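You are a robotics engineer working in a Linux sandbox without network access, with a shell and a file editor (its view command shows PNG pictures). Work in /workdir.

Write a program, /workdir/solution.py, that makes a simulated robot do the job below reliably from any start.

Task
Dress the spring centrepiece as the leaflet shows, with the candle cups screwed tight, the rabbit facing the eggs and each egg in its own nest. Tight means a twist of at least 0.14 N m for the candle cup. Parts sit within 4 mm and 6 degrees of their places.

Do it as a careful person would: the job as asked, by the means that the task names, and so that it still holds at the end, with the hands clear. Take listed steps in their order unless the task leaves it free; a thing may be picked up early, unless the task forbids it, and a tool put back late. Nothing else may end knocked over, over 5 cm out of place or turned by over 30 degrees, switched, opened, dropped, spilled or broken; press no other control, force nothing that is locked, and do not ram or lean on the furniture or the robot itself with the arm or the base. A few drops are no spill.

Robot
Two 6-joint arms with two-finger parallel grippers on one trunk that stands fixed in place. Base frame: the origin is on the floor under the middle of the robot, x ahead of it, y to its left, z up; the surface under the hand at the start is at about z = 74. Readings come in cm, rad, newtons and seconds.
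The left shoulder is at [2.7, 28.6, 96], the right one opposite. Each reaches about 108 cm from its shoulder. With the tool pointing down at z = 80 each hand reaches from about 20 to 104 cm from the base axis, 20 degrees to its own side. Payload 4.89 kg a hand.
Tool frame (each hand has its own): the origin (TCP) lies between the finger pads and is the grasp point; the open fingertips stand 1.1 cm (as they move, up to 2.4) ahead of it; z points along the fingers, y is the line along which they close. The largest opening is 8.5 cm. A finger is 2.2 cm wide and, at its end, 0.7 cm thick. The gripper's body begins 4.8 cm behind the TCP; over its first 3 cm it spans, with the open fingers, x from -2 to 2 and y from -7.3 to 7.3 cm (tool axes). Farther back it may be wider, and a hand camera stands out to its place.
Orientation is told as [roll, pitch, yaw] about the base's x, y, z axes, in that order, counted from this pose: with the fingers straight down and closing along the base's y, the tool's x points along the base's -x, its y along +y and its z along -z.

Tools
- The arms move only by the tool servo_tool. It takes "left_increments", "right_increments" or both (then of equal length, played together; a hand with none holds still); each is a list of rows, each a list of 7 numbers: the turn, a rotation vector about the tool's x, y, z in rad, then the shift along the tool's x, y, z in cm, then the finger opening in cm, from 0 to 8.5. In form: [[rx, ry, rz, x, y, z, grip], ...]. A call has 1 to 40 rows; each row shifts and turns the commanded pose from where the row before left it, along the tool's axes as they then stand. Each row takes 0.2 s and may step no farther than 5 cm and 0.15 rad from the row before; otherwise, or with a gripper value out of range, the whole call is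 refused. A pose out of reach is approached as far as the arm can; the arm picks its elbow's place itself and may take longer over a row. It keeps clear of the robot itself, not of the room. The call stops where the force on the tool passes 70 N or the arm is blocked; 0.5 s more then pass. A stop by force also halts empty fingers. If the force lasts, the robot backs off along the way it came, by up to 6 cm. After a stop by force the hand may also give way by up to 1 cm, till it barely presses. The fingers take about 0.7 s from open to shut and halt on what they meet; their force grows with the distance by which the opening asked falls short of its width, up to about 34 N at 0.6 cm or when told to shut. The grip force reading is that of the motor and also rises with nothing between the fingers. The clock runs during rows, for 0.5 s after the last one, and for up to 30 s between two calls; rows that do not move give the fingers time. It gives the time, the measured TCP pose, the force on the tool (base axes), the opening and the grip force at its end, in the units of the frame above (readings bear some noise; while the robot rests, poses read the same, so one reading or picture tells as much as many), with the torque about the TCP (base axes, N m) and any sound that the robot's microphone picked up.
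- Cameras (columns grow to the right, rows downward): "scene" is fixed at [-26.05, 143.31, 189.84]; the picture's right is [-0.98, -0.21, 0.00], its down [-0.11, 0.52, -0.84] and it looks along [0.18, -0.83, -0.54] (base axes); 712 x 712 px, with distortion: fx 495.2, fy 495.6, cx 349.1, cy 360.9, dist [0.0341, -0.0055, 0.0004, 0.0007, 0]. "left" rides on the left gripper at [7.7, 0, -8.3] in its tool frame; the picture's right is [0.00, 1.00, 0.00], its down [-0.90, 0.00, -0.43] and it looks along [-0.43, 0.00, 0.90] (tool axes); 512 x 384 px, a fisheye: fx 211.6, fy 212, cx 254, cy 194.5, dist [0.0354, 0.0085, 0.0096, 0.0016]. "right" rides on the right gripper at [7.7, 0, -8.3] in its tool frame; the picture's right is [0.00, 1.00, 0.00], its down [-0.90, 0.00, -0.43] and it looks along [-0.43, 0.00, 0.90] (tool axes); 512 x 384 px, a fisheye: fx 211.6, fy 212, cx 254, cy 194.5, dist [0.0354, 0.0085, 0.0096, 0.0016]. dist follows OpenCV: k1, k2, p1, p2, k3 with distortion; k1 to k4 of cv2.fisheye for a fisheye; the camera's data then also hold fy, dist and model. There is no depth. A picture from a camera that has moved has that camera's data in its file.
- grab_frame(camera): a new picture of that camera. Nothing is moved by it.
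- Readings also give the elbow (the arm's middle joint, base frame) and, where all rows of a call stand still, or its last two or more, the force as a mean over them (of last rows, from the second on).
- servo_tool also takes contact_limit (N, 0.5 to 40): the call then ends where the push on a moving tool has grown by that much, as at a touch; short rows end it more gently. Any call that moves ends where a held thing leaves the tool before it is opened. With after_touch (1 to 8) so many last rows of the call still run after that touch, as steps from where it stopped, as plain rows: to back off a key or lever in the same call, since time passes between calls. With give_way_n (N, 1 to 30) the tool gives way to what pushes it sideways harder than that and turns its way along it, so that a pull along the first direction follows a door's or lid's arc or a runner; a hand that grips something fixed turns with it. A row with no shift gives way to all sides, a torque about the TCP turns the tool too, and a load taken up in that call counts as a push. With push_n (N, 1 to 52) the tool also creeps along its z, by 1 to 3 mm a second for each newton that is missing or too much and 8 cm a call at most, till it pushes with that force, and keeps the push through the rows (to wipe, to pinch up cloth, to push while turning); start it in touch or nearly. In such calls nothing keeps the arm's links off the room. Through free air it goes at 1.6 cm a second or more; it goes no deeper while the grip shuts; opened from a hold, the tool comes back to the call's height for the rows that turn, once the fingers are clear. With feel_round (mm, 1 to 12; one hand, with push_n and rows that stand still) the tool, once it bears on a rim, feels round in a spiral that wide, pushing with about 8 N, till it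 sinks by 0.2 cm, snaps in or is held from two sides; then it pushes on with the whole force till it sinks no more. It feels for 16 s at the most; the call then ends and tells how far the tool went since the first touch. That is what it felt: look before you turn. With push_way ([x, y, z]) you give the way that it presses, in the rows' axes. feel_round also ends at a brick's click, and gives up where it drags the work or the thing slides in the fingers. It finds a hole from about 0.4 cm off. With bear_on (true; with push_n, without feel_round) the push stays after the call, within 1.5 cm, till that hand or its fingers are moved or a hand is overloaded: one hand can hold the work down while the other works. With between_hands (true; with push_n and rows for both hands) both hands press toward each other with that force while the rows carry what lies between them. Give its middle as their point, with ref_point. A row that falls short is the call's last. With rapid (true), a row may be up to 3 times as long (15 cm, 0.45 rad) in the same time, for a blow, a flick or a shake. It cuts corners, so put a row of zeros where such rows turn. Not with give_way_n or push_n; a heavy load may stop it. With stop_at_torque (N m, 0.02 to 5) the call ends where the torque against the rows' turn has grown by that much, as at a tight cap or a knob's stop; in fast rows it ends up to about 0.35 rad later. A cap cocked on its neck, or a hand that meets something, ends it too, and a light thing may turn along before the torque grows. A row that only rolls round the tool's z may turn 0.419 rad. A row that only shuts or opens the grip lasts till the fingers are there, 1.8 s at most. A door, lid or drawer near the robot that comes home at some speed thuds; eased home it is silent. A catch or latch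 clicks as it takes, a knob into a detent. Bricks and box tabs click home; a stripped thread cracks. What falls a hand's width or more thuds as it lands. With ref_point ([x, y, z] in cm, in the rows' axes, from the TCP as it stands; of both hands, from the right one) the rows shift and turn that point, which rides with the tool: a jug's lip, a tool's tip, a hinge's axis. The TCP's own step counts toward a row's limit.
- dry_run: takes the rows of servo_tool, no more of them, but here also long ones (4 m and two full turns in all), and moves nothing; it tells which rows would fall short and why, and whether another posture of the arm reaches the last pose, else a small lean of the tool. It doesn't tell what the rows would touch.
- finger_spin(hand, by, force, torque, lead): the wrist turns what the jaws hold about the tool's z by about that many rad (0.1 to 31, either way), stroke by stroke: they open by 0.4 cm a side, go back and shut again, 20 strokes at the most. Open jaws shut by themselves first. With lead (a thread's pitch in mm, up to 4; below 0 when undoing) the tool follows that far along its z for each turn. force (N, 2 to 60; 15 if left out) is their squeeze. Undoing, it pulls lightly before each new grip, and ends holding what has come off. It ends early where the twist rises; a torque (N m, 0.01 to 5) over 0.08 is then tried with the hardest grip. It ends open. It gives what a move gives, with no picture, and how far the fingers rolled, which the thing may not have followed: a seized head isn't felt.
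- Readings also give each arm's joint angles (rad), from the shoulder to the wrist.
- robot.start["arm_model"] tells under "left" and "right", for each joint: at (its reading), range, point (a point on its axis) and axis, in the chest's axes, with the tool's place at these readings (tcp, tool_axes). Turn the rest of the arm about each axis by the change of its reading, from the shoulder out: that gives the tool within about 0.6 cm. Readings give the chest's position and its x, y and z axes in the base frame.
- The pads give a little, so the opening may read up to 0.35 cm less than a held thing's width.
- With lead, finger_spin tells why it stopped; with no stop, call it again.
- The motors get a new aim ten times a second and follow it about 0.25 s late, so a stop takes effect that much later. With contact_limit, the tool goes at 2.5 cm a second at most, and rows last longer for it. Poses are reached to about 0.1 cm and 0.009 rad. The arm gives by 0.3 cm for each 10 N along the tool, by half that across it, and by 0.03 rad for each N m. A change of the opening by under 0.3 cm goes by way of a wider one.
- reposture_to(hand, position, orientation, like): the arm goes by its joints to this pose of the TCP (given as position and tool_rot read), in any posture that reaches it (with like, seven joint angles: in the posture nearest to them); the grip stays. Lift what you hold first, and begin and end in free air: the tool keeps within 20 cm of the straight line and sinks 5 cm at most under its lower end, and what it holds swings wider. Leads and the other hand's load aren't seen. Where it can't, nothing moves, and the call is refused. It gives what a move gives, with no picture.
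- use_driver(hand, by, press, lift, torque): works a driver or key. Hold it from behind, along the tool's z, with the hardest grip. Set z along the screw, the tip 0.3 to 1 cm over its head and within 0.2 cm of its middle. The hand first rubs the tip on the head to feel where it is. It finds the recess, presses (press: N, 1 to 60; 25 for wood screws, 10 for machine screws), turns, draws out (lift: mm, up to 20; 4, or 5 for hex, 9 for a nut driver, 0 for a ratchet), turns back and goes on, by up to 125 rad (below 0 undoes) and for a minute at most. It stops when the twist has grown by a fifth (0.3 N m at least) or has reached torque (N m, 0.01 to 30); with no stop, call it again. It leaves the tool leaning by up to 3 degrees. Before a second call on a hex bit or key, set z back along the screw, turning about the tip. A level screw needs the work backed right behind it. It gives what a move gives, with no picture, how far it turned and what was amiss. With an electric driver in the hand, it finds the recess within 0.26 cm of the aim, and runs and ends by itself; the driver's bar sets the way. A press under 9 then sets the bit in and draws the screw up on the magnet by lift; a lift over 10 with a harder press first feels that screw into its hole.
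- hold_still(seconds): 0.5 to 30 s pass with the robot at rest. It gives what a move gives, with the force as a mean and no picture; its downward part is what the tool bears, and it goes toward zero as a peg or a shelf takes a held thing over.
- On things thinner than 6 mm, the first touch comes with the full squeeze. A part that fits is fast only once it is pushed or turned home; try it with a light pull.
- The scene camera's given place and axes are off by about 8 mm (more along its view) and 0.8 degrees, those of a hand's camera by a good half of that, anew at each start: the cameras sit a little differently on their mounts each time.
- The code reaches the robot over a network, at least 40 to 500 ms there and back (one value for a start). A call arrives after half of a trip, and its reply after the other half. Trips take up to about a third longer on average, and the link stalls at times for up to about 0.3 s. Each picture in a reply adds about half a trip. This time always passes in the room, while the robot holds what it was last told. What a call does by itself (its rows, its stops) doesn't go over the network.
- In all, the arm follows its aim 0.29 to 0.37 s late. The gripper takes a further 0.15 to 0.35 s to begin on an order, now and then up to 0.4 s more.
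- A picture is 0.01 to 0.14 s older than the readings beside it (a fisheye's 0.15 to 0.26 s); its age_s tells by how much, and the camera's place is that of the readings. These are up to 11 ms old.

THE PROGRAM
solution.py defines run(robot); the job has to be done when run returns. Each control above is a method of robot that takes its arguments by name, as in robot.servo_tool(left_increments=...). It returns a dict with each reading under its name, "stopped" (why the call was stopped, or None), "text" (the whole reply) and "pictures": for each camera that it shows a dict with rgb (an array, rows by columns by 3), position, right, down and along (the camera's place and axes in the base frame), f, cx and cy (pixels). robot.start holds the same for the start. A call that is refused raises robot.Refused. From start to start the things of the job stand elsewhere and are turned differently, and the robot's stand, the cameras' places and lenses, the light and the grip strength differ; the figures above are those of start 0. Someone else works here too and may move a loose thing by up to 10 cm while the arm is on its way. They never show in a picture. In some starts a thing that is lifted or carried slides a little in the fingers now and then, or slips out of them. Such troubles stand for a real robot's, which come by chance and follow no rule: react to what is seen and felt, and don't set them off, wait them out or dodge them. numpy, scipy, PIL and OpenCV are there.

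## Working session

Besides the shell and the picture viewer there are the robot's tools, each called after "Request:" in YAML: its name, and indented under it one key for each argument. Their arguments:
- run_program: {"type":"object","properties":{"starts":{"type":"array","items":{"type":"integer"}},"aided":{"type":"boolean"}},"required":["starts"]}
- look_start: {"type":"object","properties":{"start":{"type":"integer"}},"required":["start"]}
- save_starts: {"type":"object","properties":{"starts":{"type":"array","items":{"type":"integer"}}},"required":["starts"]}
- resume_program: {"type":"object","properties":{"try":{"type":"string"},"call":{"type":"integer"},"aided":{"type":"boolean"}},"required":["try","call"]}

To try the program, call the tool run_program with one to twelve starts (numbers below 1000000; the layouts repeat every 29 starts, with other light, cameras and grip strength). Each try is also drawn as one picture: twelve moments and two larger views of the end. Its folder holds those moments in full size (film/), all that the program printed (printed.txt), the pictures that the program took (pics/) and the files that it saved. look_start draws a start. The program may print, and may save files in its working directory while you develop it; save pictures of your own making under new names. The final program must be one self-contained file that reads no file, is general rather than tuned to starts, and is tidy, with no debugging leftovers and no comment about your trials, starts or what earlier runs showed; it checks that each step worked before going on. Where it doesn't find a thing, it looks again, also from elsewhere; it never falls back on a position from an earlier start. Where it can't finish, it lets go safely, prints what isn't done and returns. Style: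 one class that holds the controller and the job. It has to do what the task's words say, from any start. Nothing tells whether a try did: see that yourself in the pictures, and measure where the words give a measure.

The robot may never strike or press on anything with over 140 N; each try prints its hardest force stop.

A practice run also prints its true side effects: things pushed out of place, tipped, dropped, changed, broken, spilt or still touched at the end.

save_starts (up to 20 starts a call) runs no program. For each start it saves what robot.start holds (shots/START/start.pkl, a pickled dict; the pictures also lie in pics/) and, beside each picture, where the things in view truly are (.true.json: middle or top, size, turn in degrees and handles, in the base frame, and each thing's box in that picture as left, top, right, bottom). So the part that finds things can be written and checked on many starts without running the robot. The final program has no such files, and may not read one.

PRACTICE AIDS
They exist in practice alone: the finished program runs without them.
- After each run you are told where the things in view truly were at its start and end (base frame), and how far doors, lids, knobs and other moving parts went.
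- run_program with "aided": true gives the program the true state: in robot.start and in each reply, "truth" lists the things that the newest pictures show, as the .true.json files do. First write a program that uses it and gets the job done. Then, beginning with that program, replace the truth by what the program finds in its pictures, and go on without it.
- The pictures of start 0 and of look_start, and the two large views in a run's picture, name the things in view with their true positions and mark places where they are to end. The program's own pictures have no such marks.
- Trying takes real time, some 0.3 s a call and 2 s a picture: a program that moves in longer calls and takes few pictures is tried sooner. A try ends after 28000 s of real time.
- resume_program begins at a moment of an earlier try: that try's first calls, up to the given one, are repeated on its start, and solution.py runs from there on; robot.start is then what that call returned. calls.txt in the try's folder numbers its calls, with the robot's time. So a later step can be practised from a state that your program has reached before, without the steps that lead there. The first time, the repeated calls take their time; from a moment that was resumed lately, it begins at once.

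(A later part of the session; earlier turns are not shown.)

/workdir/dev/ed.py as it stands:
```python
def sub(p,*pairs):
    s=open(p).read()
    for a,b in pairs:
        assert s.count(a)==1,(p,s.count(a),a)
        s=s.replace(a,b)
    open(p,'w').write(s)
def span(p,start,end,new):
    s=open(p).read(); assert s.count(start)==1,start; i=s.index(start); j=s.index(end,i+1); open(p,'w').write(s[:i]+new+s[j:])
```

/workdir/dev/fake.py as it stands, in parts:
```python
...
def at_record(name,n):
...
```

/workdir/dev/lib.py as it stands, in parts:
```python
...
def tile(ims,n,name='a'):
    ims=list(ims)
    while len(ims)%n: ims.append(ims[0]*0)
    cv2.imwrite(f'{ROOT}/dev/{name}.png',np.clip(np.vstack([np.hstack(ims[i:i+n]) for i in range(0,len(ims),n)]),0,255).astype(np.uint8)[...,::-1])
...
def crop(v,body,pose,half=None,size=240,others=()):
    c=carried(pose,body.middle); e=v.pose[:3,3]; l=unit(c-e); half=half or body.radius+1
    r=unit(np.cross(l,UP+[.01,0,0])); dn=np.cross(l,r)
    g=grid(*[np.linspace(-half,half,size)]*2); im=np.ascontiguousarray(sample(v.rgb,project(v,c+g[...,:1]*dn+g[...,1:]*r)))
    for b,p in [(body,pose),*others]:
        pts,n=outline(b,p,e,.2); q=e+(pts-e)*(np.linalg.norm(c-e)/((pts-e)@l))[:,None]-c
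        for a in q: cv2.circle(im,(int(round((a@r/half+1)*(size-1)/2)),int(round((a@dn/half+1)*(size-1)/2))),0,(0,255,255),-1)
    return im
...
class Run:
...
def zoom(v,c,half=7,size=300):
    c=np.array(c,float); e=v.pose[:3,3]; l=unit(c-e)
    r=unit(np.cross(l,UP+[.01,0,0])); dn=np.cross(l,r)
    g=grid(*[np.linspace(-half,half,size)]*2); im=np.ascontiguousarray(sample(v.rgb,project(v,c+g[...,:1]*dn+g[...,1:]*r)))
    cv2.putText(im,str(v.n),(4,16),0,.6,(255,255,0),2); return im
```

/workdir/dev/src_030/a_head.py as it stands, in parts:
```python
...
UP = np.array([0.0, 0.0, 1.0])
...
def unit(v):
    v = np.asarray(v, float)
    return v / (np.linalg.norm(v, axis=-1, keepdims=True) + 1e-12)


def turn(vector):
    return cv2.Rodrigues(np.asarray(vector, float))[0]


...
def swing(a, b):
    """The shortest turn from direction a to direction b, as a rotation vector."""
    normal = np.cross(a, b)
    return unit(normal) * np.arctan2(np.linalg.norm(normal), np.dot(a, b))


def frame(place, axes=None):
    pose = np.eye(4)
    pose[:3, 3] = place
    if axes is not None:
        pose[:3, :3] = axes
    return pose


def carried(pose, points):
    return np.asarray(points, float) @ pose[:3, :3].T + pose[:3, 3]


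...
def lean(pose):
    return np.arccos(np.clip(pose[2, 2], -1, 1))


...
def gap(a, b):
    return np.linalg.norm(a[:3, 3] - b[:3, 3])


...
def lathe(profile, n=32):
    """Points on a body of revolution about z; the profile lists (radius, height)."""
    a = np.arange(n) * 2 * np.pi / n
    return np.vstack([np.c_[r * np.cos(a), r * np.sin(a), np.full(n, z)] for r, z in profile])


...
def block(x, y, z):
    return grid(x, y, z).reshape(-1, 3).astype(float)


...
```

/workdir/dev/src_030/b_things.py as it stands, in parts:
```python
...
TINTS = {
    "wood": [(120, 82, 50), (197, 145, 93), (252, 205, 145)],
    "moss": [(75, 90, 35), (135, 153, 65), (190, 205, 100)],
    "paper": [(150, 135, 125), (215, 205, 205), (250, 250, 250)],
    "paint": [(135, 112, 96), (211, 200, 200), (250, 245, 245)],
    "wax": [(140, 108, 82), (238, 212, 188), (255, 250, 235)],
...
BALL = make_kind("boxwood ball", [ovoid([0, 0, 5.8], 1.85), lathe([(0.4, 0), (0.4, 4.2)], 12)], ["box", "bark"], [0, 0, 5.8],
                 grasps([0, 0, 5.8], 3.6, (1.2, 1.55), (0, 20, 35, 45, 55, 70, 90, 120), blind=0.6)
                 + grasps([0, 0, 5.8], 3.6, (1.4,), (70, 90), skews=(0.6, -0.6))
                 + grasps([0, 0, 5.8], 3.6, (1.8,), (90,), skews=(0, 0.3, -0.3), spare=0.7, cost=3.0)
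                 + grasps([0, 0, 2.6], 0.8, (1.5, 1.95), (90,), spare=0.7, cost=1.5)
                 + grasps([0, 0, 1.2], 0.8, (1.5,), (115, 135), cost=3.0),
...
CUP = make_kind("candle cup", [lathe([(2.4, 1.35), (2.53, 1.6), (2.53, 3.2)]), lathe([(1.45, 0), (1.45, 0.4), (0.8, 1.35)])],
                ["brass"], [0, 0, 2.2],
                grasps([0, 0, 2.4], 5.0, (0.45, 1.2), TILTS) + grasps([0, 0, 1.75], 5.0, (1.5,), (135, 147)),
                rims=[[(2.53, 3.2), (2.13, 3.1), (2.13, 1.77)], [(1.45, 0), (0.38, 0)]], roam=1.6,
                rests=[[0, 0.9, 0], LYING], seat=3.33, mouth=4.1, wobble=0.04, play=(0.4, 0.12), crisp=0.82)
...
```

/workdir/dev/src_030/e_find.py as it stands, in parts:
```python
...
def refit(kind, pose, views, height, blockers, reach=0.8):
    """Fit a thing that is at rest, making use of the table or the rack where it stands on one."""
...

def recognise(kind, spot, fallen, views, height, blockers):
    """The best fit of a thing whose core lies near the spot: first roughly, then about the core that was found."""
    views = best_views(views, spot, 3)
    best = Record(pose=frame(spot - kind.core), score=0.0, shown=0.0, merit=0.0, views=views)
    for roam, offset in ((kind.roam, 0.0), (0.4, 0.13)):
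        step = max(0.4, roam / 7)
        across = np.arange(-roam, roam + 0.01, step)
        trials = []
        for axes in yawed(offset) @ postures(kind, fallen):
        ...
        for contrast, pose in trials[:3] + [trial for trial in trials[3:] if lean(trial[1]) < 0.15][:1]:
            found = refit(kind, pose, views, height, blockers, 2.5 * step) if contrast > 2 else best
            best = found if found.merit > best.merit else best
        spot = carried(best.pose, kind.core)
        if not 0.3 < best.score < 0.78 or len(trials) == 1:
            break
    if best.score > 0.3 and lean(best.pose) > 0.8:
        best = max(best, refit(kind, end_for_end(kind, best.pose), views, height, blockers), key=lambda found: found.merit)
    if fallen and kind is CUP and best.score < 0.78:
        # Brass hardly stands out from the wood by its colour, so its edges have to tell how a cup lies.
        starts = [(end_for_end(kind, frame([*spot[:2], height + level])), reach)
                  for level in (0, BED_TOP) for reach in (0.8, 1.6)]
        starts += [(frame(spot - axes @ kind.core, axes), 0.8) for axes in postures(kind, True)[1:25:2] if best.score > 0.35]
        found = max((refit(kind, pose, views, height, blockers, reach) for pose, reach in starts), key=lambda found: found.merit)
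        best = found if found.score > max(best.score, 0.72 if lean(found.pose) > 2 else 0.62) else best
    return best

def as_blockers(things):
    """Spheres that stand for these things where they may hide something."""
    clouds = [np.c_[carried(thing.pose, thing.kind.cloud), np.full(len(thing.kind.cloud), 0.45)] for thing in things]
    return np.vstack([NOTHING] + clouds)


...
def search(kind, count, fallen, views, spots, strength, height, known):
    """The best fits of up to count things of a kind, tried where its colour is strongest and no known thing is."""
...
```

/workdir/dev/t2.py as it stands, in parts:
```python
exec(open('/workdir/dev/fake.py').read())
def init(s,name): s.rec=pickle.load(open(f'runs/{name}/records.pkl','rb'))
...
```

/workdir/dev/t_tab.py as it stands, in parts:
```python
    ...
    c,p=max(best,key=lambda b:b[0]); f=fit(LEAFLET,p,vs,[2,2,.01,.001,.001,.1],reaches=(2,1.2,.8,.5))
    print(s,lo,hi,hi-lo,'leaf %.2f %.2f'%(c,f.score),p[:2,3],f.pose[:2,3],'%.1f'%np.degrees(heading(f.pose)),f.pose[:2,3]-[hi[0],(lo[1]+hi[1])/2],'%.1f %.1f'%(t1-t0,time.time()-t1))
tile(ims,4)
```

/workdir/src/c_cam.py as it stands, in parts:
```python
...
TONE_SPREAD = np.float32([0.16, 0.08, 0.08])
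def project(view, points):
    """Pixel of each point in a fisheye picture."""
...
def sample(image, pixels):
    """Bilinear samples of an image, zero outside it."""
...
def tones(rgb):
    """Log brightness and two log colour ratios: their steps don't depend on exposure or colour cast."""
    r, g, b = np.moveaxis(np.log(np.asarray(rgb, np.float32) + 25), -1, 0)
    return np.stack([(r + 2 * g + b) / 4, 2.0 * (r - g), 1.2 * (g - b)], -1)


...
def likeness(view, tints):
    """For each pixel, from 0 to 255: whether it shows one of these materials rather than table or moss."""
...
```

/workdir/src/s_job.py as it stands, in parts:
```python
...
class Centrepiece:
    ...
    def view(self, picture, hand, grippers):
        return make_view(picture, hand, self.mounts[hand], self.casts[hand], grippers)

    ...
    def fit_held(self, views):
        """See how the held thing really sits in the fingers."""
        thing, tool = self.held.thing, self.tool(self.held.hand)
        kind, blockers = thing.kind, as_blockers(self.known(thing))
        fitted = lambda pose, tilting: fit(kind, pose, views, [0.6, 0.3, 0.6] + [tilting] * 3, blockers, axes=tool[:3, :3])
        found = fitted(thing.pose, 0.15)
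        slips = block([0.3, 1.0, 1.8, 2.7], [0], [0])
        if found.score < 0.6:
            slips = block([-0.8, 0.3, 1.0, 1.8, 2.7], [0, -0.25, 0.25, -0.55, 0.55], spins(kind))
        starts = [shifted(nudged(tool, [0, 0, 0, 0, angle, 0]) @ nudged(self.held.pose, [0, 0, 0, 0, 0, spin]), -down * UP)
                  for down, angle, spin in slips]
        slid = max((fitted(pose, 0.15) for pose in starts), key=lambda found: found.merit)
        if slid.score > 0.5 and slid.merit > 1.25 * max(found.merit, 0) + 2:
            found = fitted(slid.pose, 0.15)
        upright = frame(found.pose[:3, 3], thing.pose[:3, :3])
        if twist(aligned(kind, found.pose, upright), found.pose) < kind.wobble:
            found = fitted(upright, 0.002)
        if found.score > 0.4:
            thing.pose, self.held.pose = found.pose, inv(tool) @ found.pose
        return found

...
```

```bash
cd /workdir && python - <<'EOF'
import glob,re,collections
import numpy as np
tot=collections.Counter()
for f in sorted(glob.glob('runs/0[123]*/log.txt')):
    if int(f[5:8]) not in (24,25,30,32): continue
    L=open(f).read().split('\n'); name=None
    for i,l in enumerate(L):
        if 'PLAN' in l: name=re.search(r'PLAN (\D+?) \[',l).group(1); relay='RELAY' in l; k=0; ln=int(re.search(r'lean (\d+)',l).group(1))
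        m=re.search(r'held ([\d.]+)/[\d.]+ \[(.*?)\] \[(.*?)\]',l)
        if m:
            k+=1; d=np.array(m.group(2).split(),float); a=np.array(m.group(3).split(),float); tot[name]+=1
            if 'ball' not in name and (np.abs(a).max()>4 or np.abs(d).max()>.4):
                nxt=[x for x in L[i+1:i+14] if 'inspect' in x or 'lower' in x][:3]
                print(f[5:-8],l.split()[0],name,'lean',ln,'R'*relay,k,m.group(1),d,a,[' '.join(re.findall(r'lower|inspect|True|FAILED',x)) for x in nxt])
print(tot)
EOF
```

```text
024_start108 [406 yellow egg lean 0  1 0.61 [-0.07 -0.01 -0.2 ] [  0.1 -10.5  -0. ] ['lower True', 'inspect FAILED', 'inspect True']
024_start108 [412 yellow egg lean 0  2 0.75 [-0.08 -0.01  0.05] [ 0.3 -5.1  0. ] ['lower True', 'inspect FAILED', 'inspect True']
024_start109 [231 carrot lean 0  1 0.81 [ 0.05 -0.05 -0.02] [-4.6  1.3 -0. ] ['lower True', 'inspect True', 'lower True']
024_start110 [362 yellow egg lean 0  1 0.74 [-0.04 -0.05 -0.12] [ 3.8 -6.6  0. ] ['lower True', 'inspect FAILED', 'inspect FAILED']
024_start110 [367 yellow egg lean 0  2 0.74 [-0.07 -0.   -0.14] [-2.3 -9.4 -0. ] ['lower True', 'inspect FAILED', 'inspect FAILED']
024_start110 [372 yellow egg lean 0  3 0.64 [-0.02 -0.    0.04] [ 2.5 -4.2  0. ] ['lower True', 'inspect FAILED', 'inspect FAILED']
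024_start110 [419 yellow egg lean 0  1 0.76 [-0.08  0.04 -0.11] [-3.5 -8.   0. ] ['lower True', 'inspect True', 'lower True']
024_start111 [379 yellow egg lean 0  1 0.78 [-0.08  0.06 -0.08] [-5.8 -3.8  0. ] ['lower True', 'inspect True', 'lower True']
024_start111 [402 blue egg lean 0  1 0.75 [ 0.09  0.02 -0.15] [-1.2  4.9  0. ] ['lower True', 'inspect True', 'lower True']
024_start112 [219 carrot lean 0  1 0.79 [-0.12  0.06  0.07] [ 4.7  0.5 -0. ] ['lower True', 'inspect True', 'lower True']
024_start115 [137 fence lean 0  1 0.46 [-0.03 -0.07 -1.13] [-3.4  0.1  0.2] ['lower True', 'lower True', 'inspect True']
024_start115 [142 fence lean 0  2 0.44 [-0.07 -1.26 -1.62] [-33.4   1.    0.3] ['lower True', 'lower True', 'inspect True']
024_start115 [148 fence lean 0  3 0.48 [0.04 1.53 1.43] [36.3 -0.5 -0.2] ['lower True', 'lower True', 'inspect True']
024_start115 [856 yellow egg lean 0  1 0.74 [-0.09  0.05 -0.11] [-5.4 -8.5  0. ] ['lower True', 'inspect True', 'lower True']
024_start117 [432 yellow egg lean 0  1 0.80 [-0.    0.09 -0.06] [-5.4 -5.2  0. ] ['lower True', 'inspect True', 'lower True']
024_start119 [431 yellow egg lean 0  1 0.71 [-0.19 -0.03  0.06] [ 1.7 -8.5 -0.1] ['lower True', 'inspect True', 'lower True']
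024_start126 [454 pink egg lean 0  1 0.68 [-0.04  0.06 -0.12] [-4.1  2.1 -0. ] ['lower True', 'inspect True', 'lower FAILED']
025_start130 [411 yellow egg lean 0  1 0.64 [ 0.03 -0.04 -0.37] [ 0.9 -8.5 -0. ] ['lower True', 'inspect True', 'lower True']
025_start130 [416 yellow egg lean 0  2 0.75 [-0.17  0.02  0.18] [ 1.3 -6.6  0. ] ['lower True', 'inspect True', 'lower True']
025_start130 [434 blue egg lean 0  1 0.79 [ 0.08  0.03 -0.08] [-2.6  4.5  0. ] ['lower True', 'inspect True', 'lower True']
025_start133 [228 carrot lean 0  1 0.73 [-0.2   0.07  0.14] [ 5.6 -2.8 -0. ] ['lower True', 'inspect True', 'lower True']
025_start137 [165 fence lean 1  1 0.80 [-0.07  0.07 -0.61] [-0.2  1.3  0.3] ['lower FAILED', 'lower True', 'inspect True']
025_start137 [213 fence lean 0  1 0.90 [ 0.01  0.01 -0.67] [ 0. -0.  0.] ['lower FAILED', 'lower True', 'inspect True']
025_start137 [525 pink egg lean 0  1 0.68 [-0.02  0.13 -0.05] [-4.5  3.1  0. ] ['lower True', 'inspect True', 'lower FAILED']
025_start137 [899 candle cup lean 3  1 0.55 [-0.15  0.44  0.5 ] [-0. -0.  0.] ['lower True', 'inspect FAILED', 'inspect FAILED']
025_start137 [927 candle cup lean 7  1 0.56 [-0.24  0.41  0.25] [ 0. -0. -0.] ['lower True', 'inspect FAILED', 'inspect FAILED']
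025_start144 [446 yellow egg lean 0  1 0.79 [ 0.01  0.09 -0.26] [-5.6 -7.  -0.1] ['lower True', 'inspect True', 'lower True']
025_start144 [451 yellow egg lean 0  2 0.66 [ 0.05 -0.15  0.01] [ 8.1  4.2 -0. ] ['lower True', 'inspect True', 'lower True']
025_start144 [456 yellow egg lean 0  3 0.73 [-0.17  0.08  0.11] [-3.8 -5.3  0. ] ['lower True', 'inspect True', 'lower True']
025_start148 [391 yellow egg lean 0  1 0.75 [-0.04  0.07 -0.15] [-5.5 -5.1 -0. ] ['lower True', 'inspect True', 'lower True']
025_start148 [414 blue egg lean 0  1 0.80 [0.05 0.06 0.05] [-4.3  1.8 -0. ] ['lower True', 'inspect True', 'lower True']
025_start150 [91 candle cup lean 0  1 0.80 [ 0.05 -0.02 -0.11] [4.3 2.2 0. ] ['lower FAILED', 'lower True', 'inspect True']
025_start150 [370 yellow egg lean 0  1 0.59 [ 0.12  0.01 -0.36] [ 2.1 -8.3 -0. ] ['lower True', 'inspect True', 'lower True']
025_start150 [375 yellow egg lean 0  2 0.75 [-0.11  0.04  0.04] [-3.4 -8.2  0.1] ['lower True', 'inspect True', 'lower True']
025_start152 [186 rabbit lean 0  1 0.64 [ 0.1  -0.03 -0.02] [ 0.1  1.2 -5.4] ['lower True', 'inspect True', 'lower True']
025_start152 [460 short candle lean 0  1 0.84 [-0.11  0.09 -2.88] [-1.5 -2.6 -0. ] ['lower True', 'inspect True', 'lower FAILED']
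025_start153 [188 rabbit lean 0  1 0.56 [ 0.   -0.01  0.14] [-1.5 -0.4 -5.2] ['lower FAILED', 'lower FAILED', 'lower True']
025_start153 [199 rabbit lean 0  3 0.62 [-0.33  0.31 -0.36] [-1.8 14.1 18.6] ['lower True', 'inspect FAILED', 'inspect FAILED']
025_start153 [204 rabbit lean 0  4 0.61 [ 0.12 -0.21  0.25] [ 0.1 -3.5 -5.5] ['lower True', 'inspect FAILED', 'inspect FAILED']
025_start154 [369 yellow egg lean 0  1 0.80 [-0.06  0.06 -0.23] [-3.9 -9.4 -0.1] ['lower True', 'inspect True', 'lower True']
025_start156 [110 fence lean 0  1 0.84 [ 0.03  0.07 -0.53] [-1.8  0.5 -0.2] ['lower FAILED', 'lower True', 'inspect True']
025_start156 [190 rabbit lean 0  4 0.55 [ 0.01  0.06 -0.1 ] [-0.5  4.4 -2. ] ['lower True', 'inspect True', 'lower True']
025_start156 [418 yellow egg lean 0  1 0.80 [-0.11 -0.03 -0.2 ] [  0.8 -10.4   0.1] ['lower True', 'inspect True', 'lower True']
025_start157 [148 fence lean 1  1 0.90 [-0.01  0.05 -0.54] [0. 0. 0.] ['lower True', 'inspect True', 'lower FAILED']
025_start157 [171 rabbit lean 0  2 0.65 [0.15 0.15 1.22] [-3.9  4.5  1.3] ['lower FAILED', 'lower FAILED', 'lower FAILED']
025_start157 [202 rabbit lean 0  7 0.87 [-0.03 -0.04 -1.14] [-0.1 -1.6  8.6] ['lower True', 'lower True', 'inspect True']
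025_start157 [476 yellow egg lean 0  1 0.63 [ 0.    0.07 -0.18] [-5.4 -4.5 -0. ] ['lower True', 'inspect True', 'lower True']
025_start157 [547 tall candle lean 0  1 0.93 [ 0.07 -0.   -0.44] [ 0.  0. -0.] ['lower FAILED', 'lower True', 'inspect True']
030_start137 [418 yellow egg lean 0  1 0.64 [ 0.04 -0.03 -0.27] [ 2.7 -6.5 -0. ] ['lower True', 'inspect True', 'lower True']
030_start137 [424 yellow egg lean 0  2 0.80 [-0.1   0.03  0.01] [-0.2 -6.2 -0. ] ['lower True', 'inspect True', 'lower True']
030_start137 [442 blue egg lean 0  1 0.84 [ 0.11  0.09 -0.15] [-1.7  4.4  0. ] ['lower True', 'inspect True', 'lower True']
030_start160 [121 fence lean 0  1 0.86 [-0.03  0.06 -0.46] [-0. -0. -0.] ['lower True', 'inspect True', 'lower True']
030_start160 [382 blue egg lean 0  1 0.85 [ 0.11  0.08 -0.11] [-3.1  4.4  0. ] ['lower True', 'inspect True', 'lower True']
030_start160 [417 short candle lean 0  1 0.85 [-0.04 -0.02 -0.05] [-0.  -4.3 -0. ] ['lower FAILED', 'lower True', 'inspect True']
030_start164 [392 yellow egg lean 0  1 0.75 [-0.13  0.02 -0.06] [-1.9 -9.1  0. ] ['lower True', 'inspect True', 'lower True']
030_start173 [181 candle cup lean 0  1 0.68 [ 0.19  0.76 -0.12] [-0.  0. -0.] ['lower FAILED', 'lower FAILED', 'lower FAILED']
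030_start173 [833 candle cup lean 6  1 0.84 [ 0.03  0.04 -0.42] [ 6.1  3.9 -0. ] []
030_start173 [838 candle cup lean 6  2 0.71 [-0.06  0.17 -0.63] [-0.  0.  0.] []
030_start175 [223 carrot lean 0  2 0.75 [-0.17  0.03 -1.9 ] [-3.4 -1.7  0. ] ['lower True', 'inspect True', 'lower True']
030_start175 [423 yellow egg lean 0  1 0.79 [-0.13  0.08  0.04] [-4.1 -4.1 -0. ] ['lower True', 'inspect True', 'lower True']
030_start176 [147 fence lean 1  2 0.82 [ 0.01  0.03 -0.67] [-0. -0. -0.] ['lower True', 'inspect True', 'lower True']
030_start176 [468 yellow egg lean 0  1 0.77 [-0.07  0.02 -0.16] [-1.4 -8.8  0. ] ['lower True', 'inspect True', 'lower True']
030_start176 [473 yellow egg lean 0  2 0.75 [-0.07 -0.01  0.02] [-1.4 -5.1  0. ] ['lower True', 'inspect True', 'lower True']
030_start181 [114 fence lean 0  1 0.83 [-0.03 -0.03 -0.42] [-0.  0.  0.] ['lower True', 'inspect True', 'lower True']
030_start181 [167 rabbit lean 0  1 0.71 [ 0.08 -0.04 -0.05] [-0.1 -0.4 -6.6] ['lower True', 'inspect True', 'lower True']
030_start181 [202 carrot lean 0  1 0.72 [-0.06  0.04  0.06] [ 4.6  0.4 -0. ] ['lower True', 'inspect True', 'lower True']
030_start181 [359 yellow egg lean 0  1 0.75 [ 0.03  0.11 -0.19] [-7.1 -6.1 -0.1] ['lower True', 'inspect True', 'lower True']
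032_start173 [436 yellow egg lean 0  1 0.80 [-0.15  0.09 -0.06] [-5.6 -7.7 -0. ] ['lower True', 'inspect True', 'lower True']
032_start176 [238 carrot lean 0  1 0.77 [-0.08  0.01  0.01] [-4.5  0.9  0.1] ['lower True', 'inspect True', 'lower True']
032_start176 [383 yellow egg lean 0  1 0.61 [-0.05 -0.03 -0.17] [  4.1 -10.1   0. ] ['lower FAILED', 'lower FAILED', 'lower FAILED']
032_start176 [389 yellow egg lean 0  2 0.56 [-0.1   0.03 -0.01] [-0.7 -6.3 -0. ] ['lower FAILED', 'lower FAILED', 'lower FAILED']
032_start176 [394 yellow egg lean 0  3 0.63 [-0.02  0.01 -0.12] [ 0.3 -5.2 -0. ] ['lower FAILED', 'lower FAILED', 'lower FAILED']
032_start190 [161 rabbit lean 0  1 0.75 [ 0.12  0.   -0.02] [ 0.5  0.5 -4.7] ['lower FAILED', 'lower True', 'inspect True']
032_start190 [375 yellow egg lean 0  1 0.70 [ 0.09 -0.06 -0.22] [ 5.  -3.2 -0. ] ['lower True', 'inspect True', 'lower True']
032_start191 [154 fence lean 1  1 0.88 [ 0.    0.01 -0.67] [-0. -0. -0.] ['lower FAILED', 'lower True', 'inspect True']
032_start191 [461 short candle lean 0  1 0.76 [ 0.02  0.07 -1.79] [-0.4 -2.  -0. ] ['lower True', 'inspect True', 'lower FAILED']
032_start192 [385 blue egg lean 0  1 0.84 [ 0.09 -0.   -0.13] [-2.5  4.5 -0. ] ['lower True', 'inspect True', 'lower True']
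032_start195 [234 carrot lean 0  1 0.72 [-0.09  0.02  0.01] [-4.9 -0.5 -0. ] ['lower True', 'inspect True', 'lower True']
032_start195 [406 yellow egg lean 0  1 0.52 [0.09 0.04 0.07] [ 0.1 -9.1 -0. ] ['lower True', 'inspect FAILED', 'inspect True']
032_start195 [412 yellow egg lean 0  2 0.62 [-0.12  0.    0.15] [-1.  -5.2 -0. ] ['lower True', 'inspect FAILED', 'inspect True']
032_start196 [367 yellow egg lean 0  1 0.71 [ 0.    0.04 -0.01] [-4.3 -4.2  0. ] ['lower True', 'inspect True', 'lower True']
032_start196 [385 blue egg lean 0  1 0.85 [ 0.07  0.04 -0.12] [-2.5  4.6 -0. ] ['lower True', 'inspect True']
032_start198 [366 yellow egg lean 0  1 0.75 [-0.06  0.07 -0.07] [-4.2 -4.5  0. ] ['lower True', 'inspect True', 'lower True']
032_start199 [189 rabbit lean 0  1 0.72 [ 0.04  0.03 -0.07] [-2.4  5.  -0.1] ['lower True', 'inspect True', 'lower True']
Counter({'boxwood ball': 420, 'fence': 217, 'carrot': 194, 'candle cup': 172, 'rabbit': 84, 'yellow egg': 81, 'short candle': 66, 'tall candle': 63, 'green egg': 48, 'blue egg': 48, 'pink egg': 48})
```

```bash
cd /workdir && grep -n wobble src/*.py | cut -c1-140; python - <<'EOF'
import glob,re,collections
import numpy as np
tot=collections.defaultdict(collections.Counter)
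for f in sorted(glob.glob('runs/0[123]*/log.txt')):
    if int(f[5:8]) not in (24,25,30,32): continue
    for part in open(f).read().split('PLAN ')[1:]:
        name=re.match(r'(\D+?) \[',part).group(1); n=part.count('lower FAILED')
        if 'RELAY' in part.split('\n')[0]: continue
        tot[name][n]+=1
        if n>=2 and int(f[5:8])>=25: print(f[5:-8],name,n,re.findall(r'\[(\d+) \d+\] +held',part),'TROUBLE' in part)
for k,v in tot.items(): print(k,sorted(v.items()))
EOF
cat > /tmp/t3.py <<'EOF'
exec(open('/workdir/dev/fake.py').read())
R=Run('032_start193')
ims=[]
for n,c in ((299,[80.3,-26,83]),(304,[80.3,-26,83]),(341,[82,-28,78]),(344,[82,-28,78]),(393,[80.3,-26,84]),(394,[80.3,-26,84]),(477,[81,-24.4,78.6]),(480,[81,-24.4,78.6]),(514,[80.7,-26,78.5]),(517,[80.7,-26,78.5])):
    v=R.view(n); ims.append(zoom(v,c,6,250)); 
    for t in ('bark',):
        w=Record(**vars(v)); w.rgb=np.repeat(likeness(v,[t])[...,None],3,2).astype(np.uint8); ims.append(zoom(w,c,6,250))
tile(ims,6)
EOF
python /tmp/t3.py; sed -n 36,92p src/c_cam.py
```

```text
src/b_things.py:48:              mouth=BED_TOP, wobble=0.02, play=(0.34, 0.08), crisp=1.0):
src/b_things.py:54:    mouth and ends at seat. wobble is how far a fitted lean may be off, and play how far it may seem shifted and
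src/b_things.py:62:                  racked=racked, seat=seat, mouth=mouth, wobble=wobble, play=np.array(play), crisp=crisp, middle=middle,
src/b_things.py:101:                     seat=1.7, wobble=0.08, play=(0.45, 0.12))
src/b_things.py:122:                rests=[[0, 0.9, 0], LYING], seat=3.33, mouth=4.1, wobble=0.04, play=(0.4, 0.12), crisp=0.82)
src/s_job.py:361:        if twist(aligned(kind, found.pose, upright), found.pose) < kind.wobble:
025_start153 rabbit 2 ['188', '193', '199', '204'] True
025_start156 rabbit 3 ['173', '178', '184', '190'] False
025_start157 rabbit 5 ['166', '171', '176', '182', '188', '194', '202', '207'] True
030_start173 candle cup 2 ['111', '116'] True
030_start173 candle cup 6 ['181', '186', '191', '196', '201', '206'] True
030_start173 boxwood ball 3 ['628', '633', '639', '645', '651', '656', '661'] True
030_start176 boxwood ball 6 ['343', '348', '354', '360', '366', '372', '381', '386', '391'] True
032_start176 yellow egg 5 ['383', '389', '394', '401', '408', '415', '424'] True
032_start193 boxwood ball 2 ['300', '305', '312'] True
032_start193 boxwood ball 6 ['431', '436', '441', '446', '451', '456', '461'] True
candle cup [(0, 85), (1, 50), (2, 1), (6, 1)]
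fence [(0, 78), (1, 69)]
rabbit [(0, 33), (1, 19), (2, 1), (3, 1), (5, 1)]
carrot [(0, 193), (1, 1)]
boxwood ball [(0, 123), (1, 98), (2, 1), (3, 2), (4, 1), (5, 1), (6, 6)]
green egg [(0, 49)]
yellow egg [(0, 50), (5, 1)]
blue egg [(0, 48)]
pink egg [(0, 50)]
short candle [(0, 32), (1, 16)]
tall candle [(0, 30), (1, 17)]
def tones(rgb):
    """Log brightness and two log colour ratios: their steps don't depend on exposure or colour cast."""
    r, g, b = np.moveaxis(np.log(np.asarray(rgb, np.float32) + 25), -1, 0)
    return np.stack([(r + 2 * g + b) / 4, 2.0 * (r - g), 1.2 * (g - b)], -1)


def make_view(picture, hand, mount, cast, grippers):
    """A picture with its camera, the pixels that no gripper covers and its tones without the camera's colour cast.

    The given cast is refined on the table's wood, if enough of that is in sight.
    """
    tool = grippers[hand][0]
    view = Record(hand=hand, tool=tool, pose=tool @ mount, picture=picture, grippers=grippers, maps={},
                  rgb=picture["rgb"], dist=picture["dist"], centre=np.array([picture["cx"], picture["cy"]]),
                  focal=np.array([picture["f"], picture["fy"]]))
    rows, columns = view.rgb.shape[:2]
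    free = np.linalg.norm(grid(np.arange(rows), np.arange(columns))[..., ::-1] - view.centre, axis=2) < 0.48 * columns
    free[[0, 1, -2, -1]] = False
    pieces = [carried(pose, piece) for pose, width in grippers.values() for piece in gripper_pieces(width)]
    ahead = [piece for piece in pieces if (unit(piece - view.pose[:3, 3]) @ view.pose[:3, 2]).max() > 0.3]
    view.free = (free & ~silhouette(view, ahead, 2)).astype(np.uint8)
    view.tones = tones(cv2.GaussianBlur(view.rgb.astype(np.float32), (0, 0), 0.6))
    off = (view.tones - tones(TINTS["wood"][1]))[::2, ::2][view.free[::2, ::2] > 0]
    woody = off[(np.abs(off - cast * [0, 1, 1]) < [0.7, 0.16, 0.14]).all(1)]
    view.cast = np.median(woody, 0) if len(woody) > 600 else cast
    view.tones -= view.cast * [0.8, 1, 1]
    return view


def sees(view, points):
    return sample(view.free, project(view, points)) > 0


def nearness(view, tint):
    """For each pixel, how near its tones come to the shades of a material."""
    if tint not in view.maps:
        shades = tones(TINTS[tint]) / TONE_SPREAD
        pixels = view.tones / TONE_SPREAD
        least = np.inf
        for a, b in zip(shades, shades[1:]):
            along = (pixels - a) @ unit(b - a).astype(np.float32)
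            past = along - np.clip(along, 0, np.linalg.norm(b - a))
            least = np.minimum(least, np.square(pixels - a) @ np.ones(3, np.float32) - along ** 2 + past ** 2)
        view.maps[tint] = ((1 + least / 4) ** -3).astype(np.float16)
    return view.maps[tint].astype(np.float32)


def likeness(view, tints):
    """For each pixel, from 0 to 255: whether it shows one of these materials rather than table or moss."""
    key = tuple(tints)
    if key not in view.maps:
        own = np.max([nearness(view, tint) for tint in tints], 0)
        view.maps[key] = (255 * own / (own + nearness(view, "wood") + nearness(view, "moss") + 0.04)).astype(np.uint8)
    return view.maps[key]


def peak_offset(a, b, c):
```

View /workdir/dev/a.png

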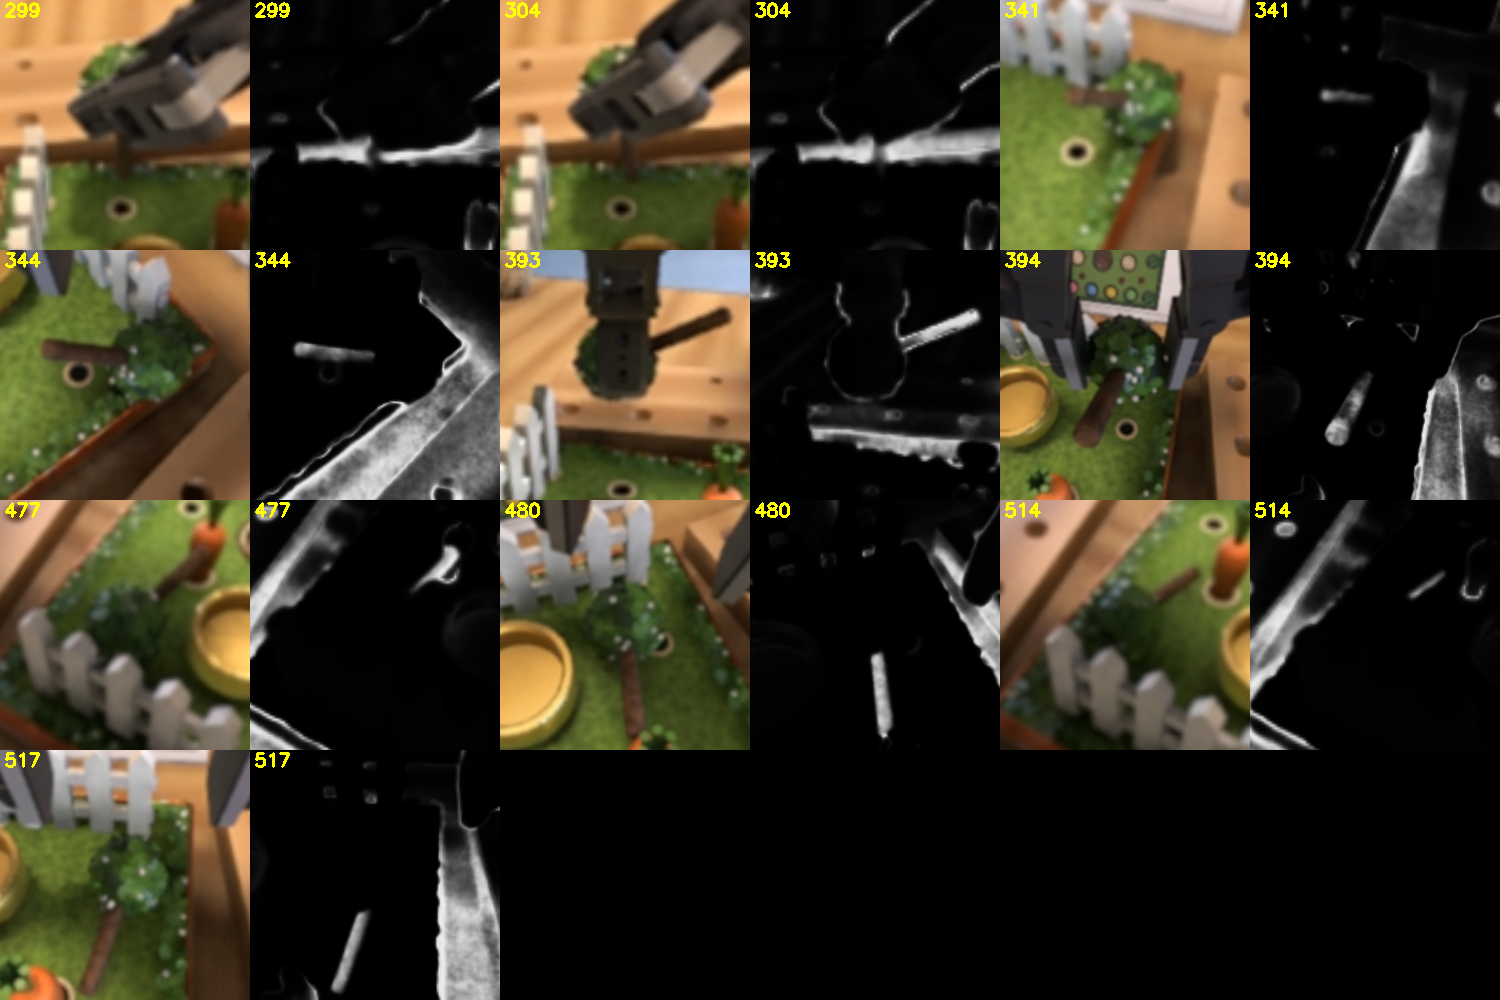

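```bash
cd /workdir && cat src/a_head.py | sed -n 1,140p; cat > /tmp/t4.py <<'EOF'
exec(open('/workdir/dev/fake.py').read())
R=Run('032_start193')
v=R.view(299)
pose=[t for t in v.things if t.kind is BALL and t.pose[2,3]>78][0].pose
pts=carried(pose,block([0],[0],[.3,.7,1.1,1.5,2]))
print(sample(v.rgb,project(v,pts)), v.cast, sample(v.tones,project(v,pts)), tones(TINTS['bark']), TONE_SPREAD)
v=R.view(300)
print(sample(v.rgb,project(v,pts)), v.cast, sample(v.tones,project(v,pts)))
EOF
python /tmp/t4.py
```

```text
"""Dress the spring centrepiece as its leaflet shows.

Both hand cameras are calibrated on the ringed holes of the moss bed. Every part is found by fitting its outline to
the pictures, taken with a grasp that is planned for reach and clearance, looked at in the fingers, set down by
touch and looked at once more in its place. Lengths are in cm, angles in rad, forces in N.
"""
import itertools
from types import SimpleNamespace as Record

import cv2
import numpy as np
from numpy.linalg import inv
from scipy.optimize import least_squares, linear_sum_assignment
from scipy.spatial import ConvexHull, cKDTree
from scipy.spatial.distance import cdist
from scipy.spatial.transform import Rotation

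UP = np.array([0.0, 0.0, 1.0])
DOWN = np.diag([-1.0, 1.0, -1.0])
HANDS = ("left", "right")
SIDE = {"left": 1, "right": -1}
OTHER = {"left": "right", "right": "left"}


# ---------------------------------------------------------------- geometry

def unit(v):
    v = np.asarray(v, float)
    return v / (np.linalg.norm(v, axis=-1, keepdims=True) + 1e-12)


def turn(vector):
    return cv2.Rodrigues(np.asarray(vector, float))[0]


def turn_vector(matrix):
    return Rotation.from_matrix(matrix).as_rotvec()


def yawed(angle):
    return turn(UP * angle)


def wrapped(angle):
    return (angle + np.pi) % (2 * np.pi) - np.pi


def swing(a, b):
    """The shortest turn from direction a to direction b, as a rotation vector."""
    normal = np.cross(a, b)
    return unit(normal) * np.arctan2(np.linalg.norm(normal), np.dot(a, b))


def frame(place, axes=None):
    pose = np.eye(4)
    pose[:3, 3] = place
    if axes is not None:
        pose[:3, :3] = axes
    return pose


def carried(pose, points):
    return np.asarray(points, float) @ pose[:3, :3].T + pose[:3, 3]


def shifted(pose, by):
    return frame(by) @ pose


def nudged(pose, step):
    """The pose shifted and turned in its own axes."""
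    return pose @ frame(step[:3], turn(step[3:6]))


def pointing(place, yaw=0.0, pitch=0.0):
    """A tool pose with the fingers down, pitched about their closing line and then yawed."""
    return frame(place, yawed(yaw) @ turn([0, pitch, 0]) @ DOWN)


def heading(pose):
    return np.arctan2(pose[1, 0], pose[0, 0])


def lean(pose):
    return np.arccos(np.clip(pose[2, 2], -1, 1))


def twist(a, b):
    return np.linalg.norm(turn_vector(a[:3, :3].T @ b[:3, :3]))


def gap(a, b):
    return np.linalg.norm(a[:3, 3] - b[:3, 3])


def grid(*axes):
    return np.stack(np.meshgrid(*axes, indexing="ij"), -1)


def lathe(profile, n=32):
    """Points on a body of revolution about z; the profile lists (radius, height)."""
    a = np.arange(n) * 2 * np.pi / n
    return np.vstack([np.c_[r * np.cos(a), r * np.sin(a), np.full(n, z)] for r, z in profile])


def ovoid(centre, radii, pitch=0.0):
    ball = lathe([(np.sin(a), np.cos(a)) for a in np.linspace(0, np.pi, 13)], 20)
    return (ball * radii) @ turn([0, pitch, 0]).T + centre


def block(x, y, z):
    return grid(x, y, z).reshape(-1, 3).astype(float)


def inside(polygon, points, margin=0.0):
    edge = np.roll(polygon, -1, 0) - polygon
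    out = unit(np.c_[edge[:, 1], -edge[:, 0]])
    return (points @ out.T - (polygon * out).sum(1)).max(1) < margin


[[45 37 19]
 [47 33 14]
 [47 32 15]
 [48 34 17]
 [56 38 20]] [-0.02  0.04  0.02] [[4.09 0.21 0.39]
 [4.04 0.39 0.43]
 [4.03 0.41 0.41]
 [4.06 0.38 0.39]
 [4.14 0.45 0.38]] [[4.23 0.64 0.39]
 [4.66 0.65 0.34]] [0.16 0.08 0.08]
[[48 34 22]
 [53 37 24]
 [62 41 26]
 [66 45 28]
 [57 39 24]] [0.05 0.05 0.04] [[4.04 0.36 0.22]
 [4.09 0.43 0.23]
 [4.15 0.48 0.26]
 [4.2  0.49 0.29]
 [4.12 0.46 0.27]]
```

```bash
cd /workdir && cat > /tmp/e3.py <<'EOF'
exec(open('dev/ed.py').read())
sub('src/b_things.py',('seat=1.7, wobble=0.08','seat=1.7, wobble=0.25'))
sub('src/e_find.py',('''def recognise(kind, spot''','''def along_bark(core, views):
    """The pose of a boxwood ball with this core in which its stem lies best along a streak of bark."""
    axes = np.vstack([lathe([(np.sin(a), np.cos(a))], int(50 * np.sin(a)) + 1) for a in np.linspace(0, 3.1, 26)])
    stems = core - axes[:, None] * np.arange(2.3, 5.7, 0.4)[:, None]
    total = 0.0
    for view in views:
        beside = 0.8 * unit(np.cross(axes[:, None], stems - view.pose[:3, 3]))
        on, *off = (sample(likeness(view, ["bark"]) * view.free, project(view, stems + s * beside)) for s in (0, 1, -1))
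        total += np.sqrt(np.maximum(on / 255 - np.maximum(*off) / 255, 0).sum(1))
    axes = turn(swing(UP, axes[np.argmax(total)]))
    return frame(core - axes @ BALL.core, axes)


def recognise(kind, spot'''),
('''    if fallen and kind is CUP and best.score < 0.78:''','''    if kind is BALL and 0.2 < best.score < 0.78:
        found = refit(kind, along_bark(carried(best.pose, kind.core), views), views, height, blockers)
        best = found if found.merit > best.merit else best
    if fallen and kind is CUP and best.score < 0.78:'''))
EOF
python /tmp/e3.py; cat > /tmp/t5.py <<'EOF'
exec(open('/workdir/dev/fake.py').read())
if len(sys.argv)>1: TINTS['bark'].insert(0,(42,30,16))
R=Run('032_start193'); ims=[]
for n,c in ((341,[83.35,-28.32,78.62]),(359,[82.5,-27.8,78.8]),(420,[79.65,-25.25,78.71]),(477,[81.05,-24.37,78.64]),(514,[80.75,-26.17,78.54])):
    ns=[r['n'] for r in R.rec if r['n']<=n][-3:]; vs=[R.view(k) for k in ns]; bl=as_blockers(vs[0].things); h=vs[0].rec['bed'][2,3]
    p=along_bark(np.array(c),vs); f=refit(BALL,p,vs,h,bl); g=recognise(BALL,np.array(c),True,vs,h,bl)
    print(n,'bark %.2f %.1f lean %.0f'%(f.score,f.merit,np.degrees(lean(f.pose))),carried(f.pose,BALL.core),'rec %.2f %.1f lean %.0f'%(g.score,g.merit,np.degrees(lean(g.pose))),carried(g.pose,BALL.core))
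    ims+=[crop(v,BALL,f.pose,size=220) for v in vs]+[crop(v,BALL,g.pose,size=220) for v in vs]
tile(ims,6)
EOF
python /tmp/t5.py; python /tmp/t5.py 1
```

```text
341 bark 0.69 54.6 lean 133 [ 83.31 -28.31  78.62] rec 0.68 54.2 lean 133 [ 83.29 -28.3   78.63]
359 bark 0.45 23.7 lean 86 [ 82.67 -27.78  78.91] rec 0.63 51.3 lean 87 [ 81.76 -26.86  78.72]
420 bark 0.64 60.8 lean 87 [ 79.67 -25.25  78.73] rec 0.64 60.3 lean 87 [ 79.67 -25.25  78.74]
477 bark 0.66 53.2 lean 99 [ 81.11 -24.37  78.68] rec 0.66 52.8 lean 99 [ 81.09 -24.37  78.72]
514 bark 0.66 53.4 lean 82 [ 80.73 -26.18  78.55] rec 0.65 51.1 lean 82 [ 80.74 -26.18  78.53]
341 bark 0.68 54.4 lean 133 [ 83.31 -28.3   78.62] rec 0.68 54.5 lean 133 [ 83.31 -28.3   78.63]
359 bark 0.48 27.5 lean 86 [ 82.67 -27.78  78.91] rec 0.64 53.1 lean 87 [ 81.8  -26.88  78.74]
420 bark 0.66 63.2 lean 87 [ 79.68 -25.25  78.73] rec 0.66 63.4 lean 88 [ 79.7  -25.25  78.69]
477 bark 0.67 54.9 lean 99 [ 81.11 -24.37  78.67] rec 0.67 55.1 lean 99 [ 81.07 -24.37  78.7 ]
514 bark 0.67 54.4 lean 82 [ 80.73 -26.18  78.55] rec 0.66 52.7 lean 82 [ 80.76 -26.18  78.49]
```

View /workdir/dev/a.png

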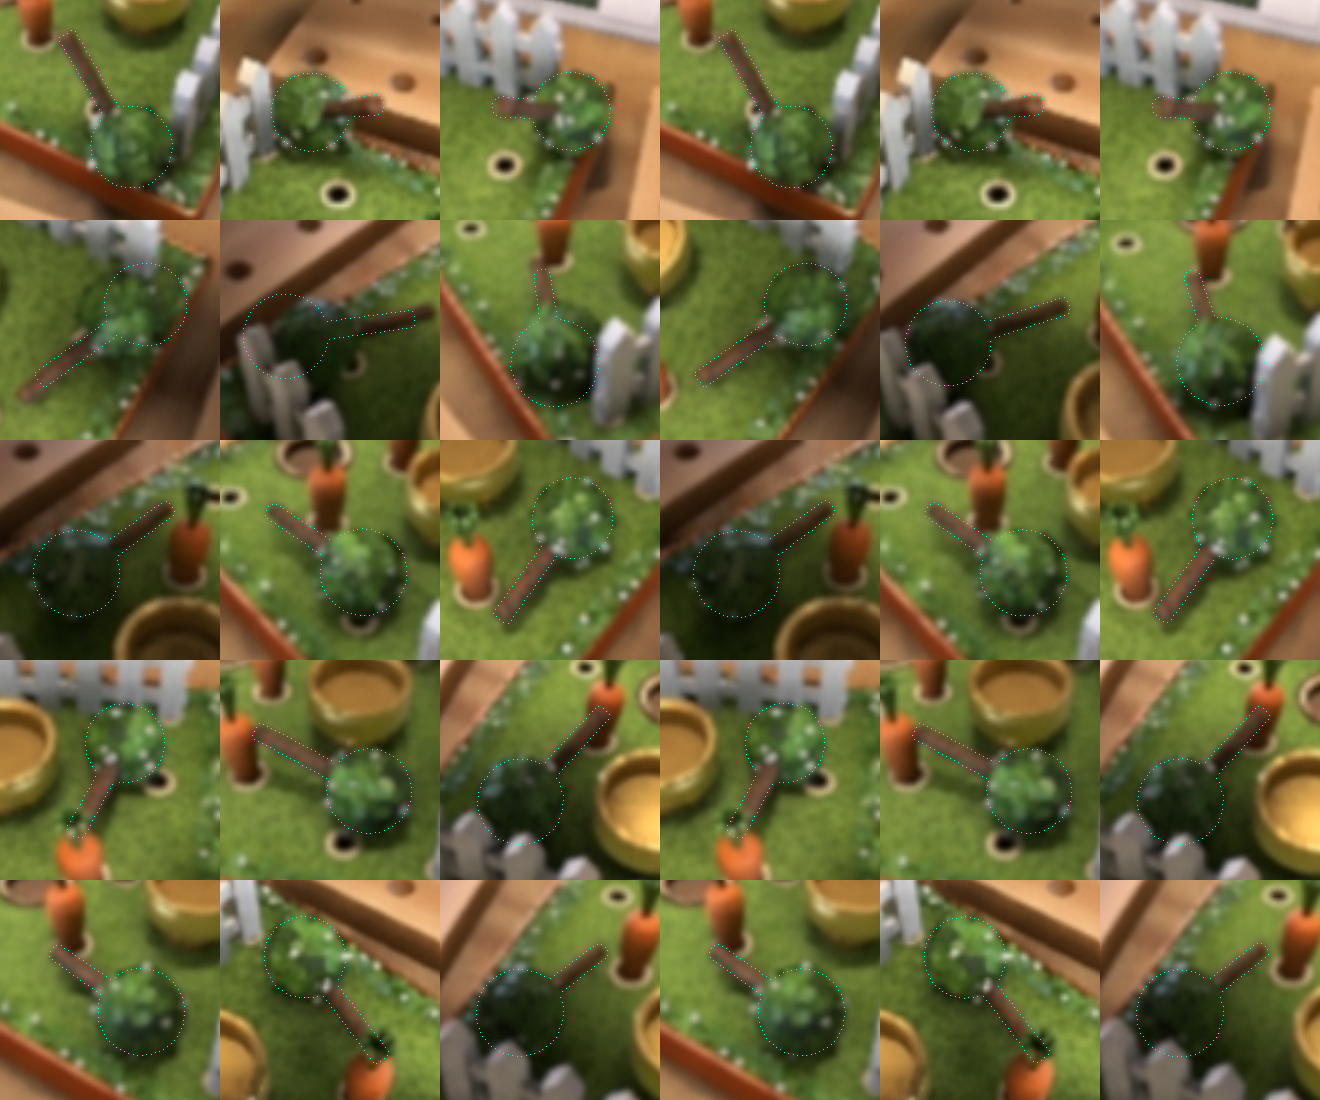

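```bash
cd /workdir && cat > /tmp/e4.py <<'EOF'
exec(open('dev/ed.py').read())
sub('src/s_job.py',('''        slid = max((fitted(pose, 0.15) for pose in starts)''','''        if kind is BALL:
            starts.append(along_bark(carried(found.pose, kind.core), views))
        slid = max((fitted(pose, 0.15) for pose in starts)'''))
EOF
python /tmp/e4.py; cat > /tmp/t6.py <<'EOF'
exec(open('/workdir/dev/fake.py').read())
old=list(TINTS['bark']); new=[(42,30,16)]+old
ims=[]; S=[]
for name in sys.argv[2:]:
    R=Run(name); recs=[r for r in R.rec if r['held']=='boxwood ball']
    pairs=[(a['n'],b['n']) for a,b in zip(recs,recs[1:]) if b['n']==a['n']+1 and a['hand']!=b['hand']]
    for a,b in pairs:
        out=[]
        for t in (old,new):
            TINTS['bark']=t; c=at_record(name,a); vs=[R.view(a),R.view(b)]; p0=c.held.thing.pose; f=c.fit_held(vs); out.append(f)
        d=gap(out[0].pose,out[1].pose); S.append([out[0].score,out[1].score,d])
        if d>.15 or gap(p0,out[1].pose)>1.2 or (name,a) in (('032_start193',299),('032_start193',304)):
            print(name,a,'%.2f %.2f'%(out[0].score,out[1].score),out[0].pose[:3,3]-p0[:3,3],out[1].pose[:3,3]-p0[:3,3])
            k=[crop(v,BALL,f.pose,size=190) for f in out for v in vs]; cv2.putText(k[0],'%s %d'%(name[-3:],a),(2,12),0,.45,(255,255,0),1); ims+=k
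print(len(S),np.mean(S,0)); tile(ims[:56],8,sys.argv[1])
EOF
(python /tmp/t6.py a 032_start193 032_start196 032_start176 032_start191 032_start190 > /tmp/o1 2>&1 &  python /tmp/t6.py b 030_start173 030_start176 025_start144 030_start182 025_start130 > /tmp/o2 2>&1; wait); cat /tmp/o1 /tmp/o2
```

```text
032_start193 299 0.61 0.80 [ 0.17 -0.11  0.09] [-0.28  0.17  0.1 ]
032_start193 304 0.63 0.73 [ 0.09 -0.05  0.04] [ 0.06 -0.03  0.04]
032_start193 393 0.71 0.79 [-4.65 -0.09  8.15] [-4.66 -0.09  8.16]
032_start193 430 0.73 0.74 [-3.94  0.11  1.57] [-3.94  0.11  1.58]
032_start193 487 0.75 0.79 [-4.8   1.05  3.65] [-4.81  1.07  3.69]
032_start193 525 0.68 0.73 [-0.16 -2.08 -3.01] [-0.16 -2.05 -3.  ]
032_start193 560 0.56 0.57 [-0.87  3.37  0.22] [ 0.54 -1.51 -0.22]
032_start193 566 0.75 0.76 [-0.83 -0.43 -4.35] [-0.83 -0.43 -4.35]
032_start196 259 0.65 0.71 [0.3  0.11 0.24] [ 0.36 -0.04  0.23]
49 [0.66 0.73 0.14]
030_start173 455 0.65 0.64 [4.74 1.62 8.69] [4.74 1.62 8.69]
030_start173 492 0.63 0.81 [ 2.03  1.94 -0.13] [1.27 1.09 0.67]
030_start173 498 0.63 0.67 [ 1.05  0.41 -0.73] [ 0.62  0.09 -0.52]
030_start173 644 0.66 0.74 [-1.61  0.45  0.37] [-1.61  0.46  0.35]
030_start176 276 0.60 0.75 [-1.99  2.13  0.87] [-0.12  0.25  0.24]
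030_start176 281 0.61 0.66 [-2.27  2.15  0.69] [ 0.12 -0.1   0.05]
030_start176 353 0.61 0.62 [ 1.64 -0.41  0.29] [ 1.67 -0.41  0.27]
030_start176 365 0.57 0.41 [ 2.19 -1.81  0.77] [ 0.17 -0.19 -0.05]
030_start176 380 0.84 0.87 [1.48 0.02 1.35] [1.49 0.03 1.34]
025_start144 261 0.77 0.76 [ 5.18 -0.06  7.67] [ 5.18 -0.06  7.67]
59 [0.65 0.71 0.2 ]
```

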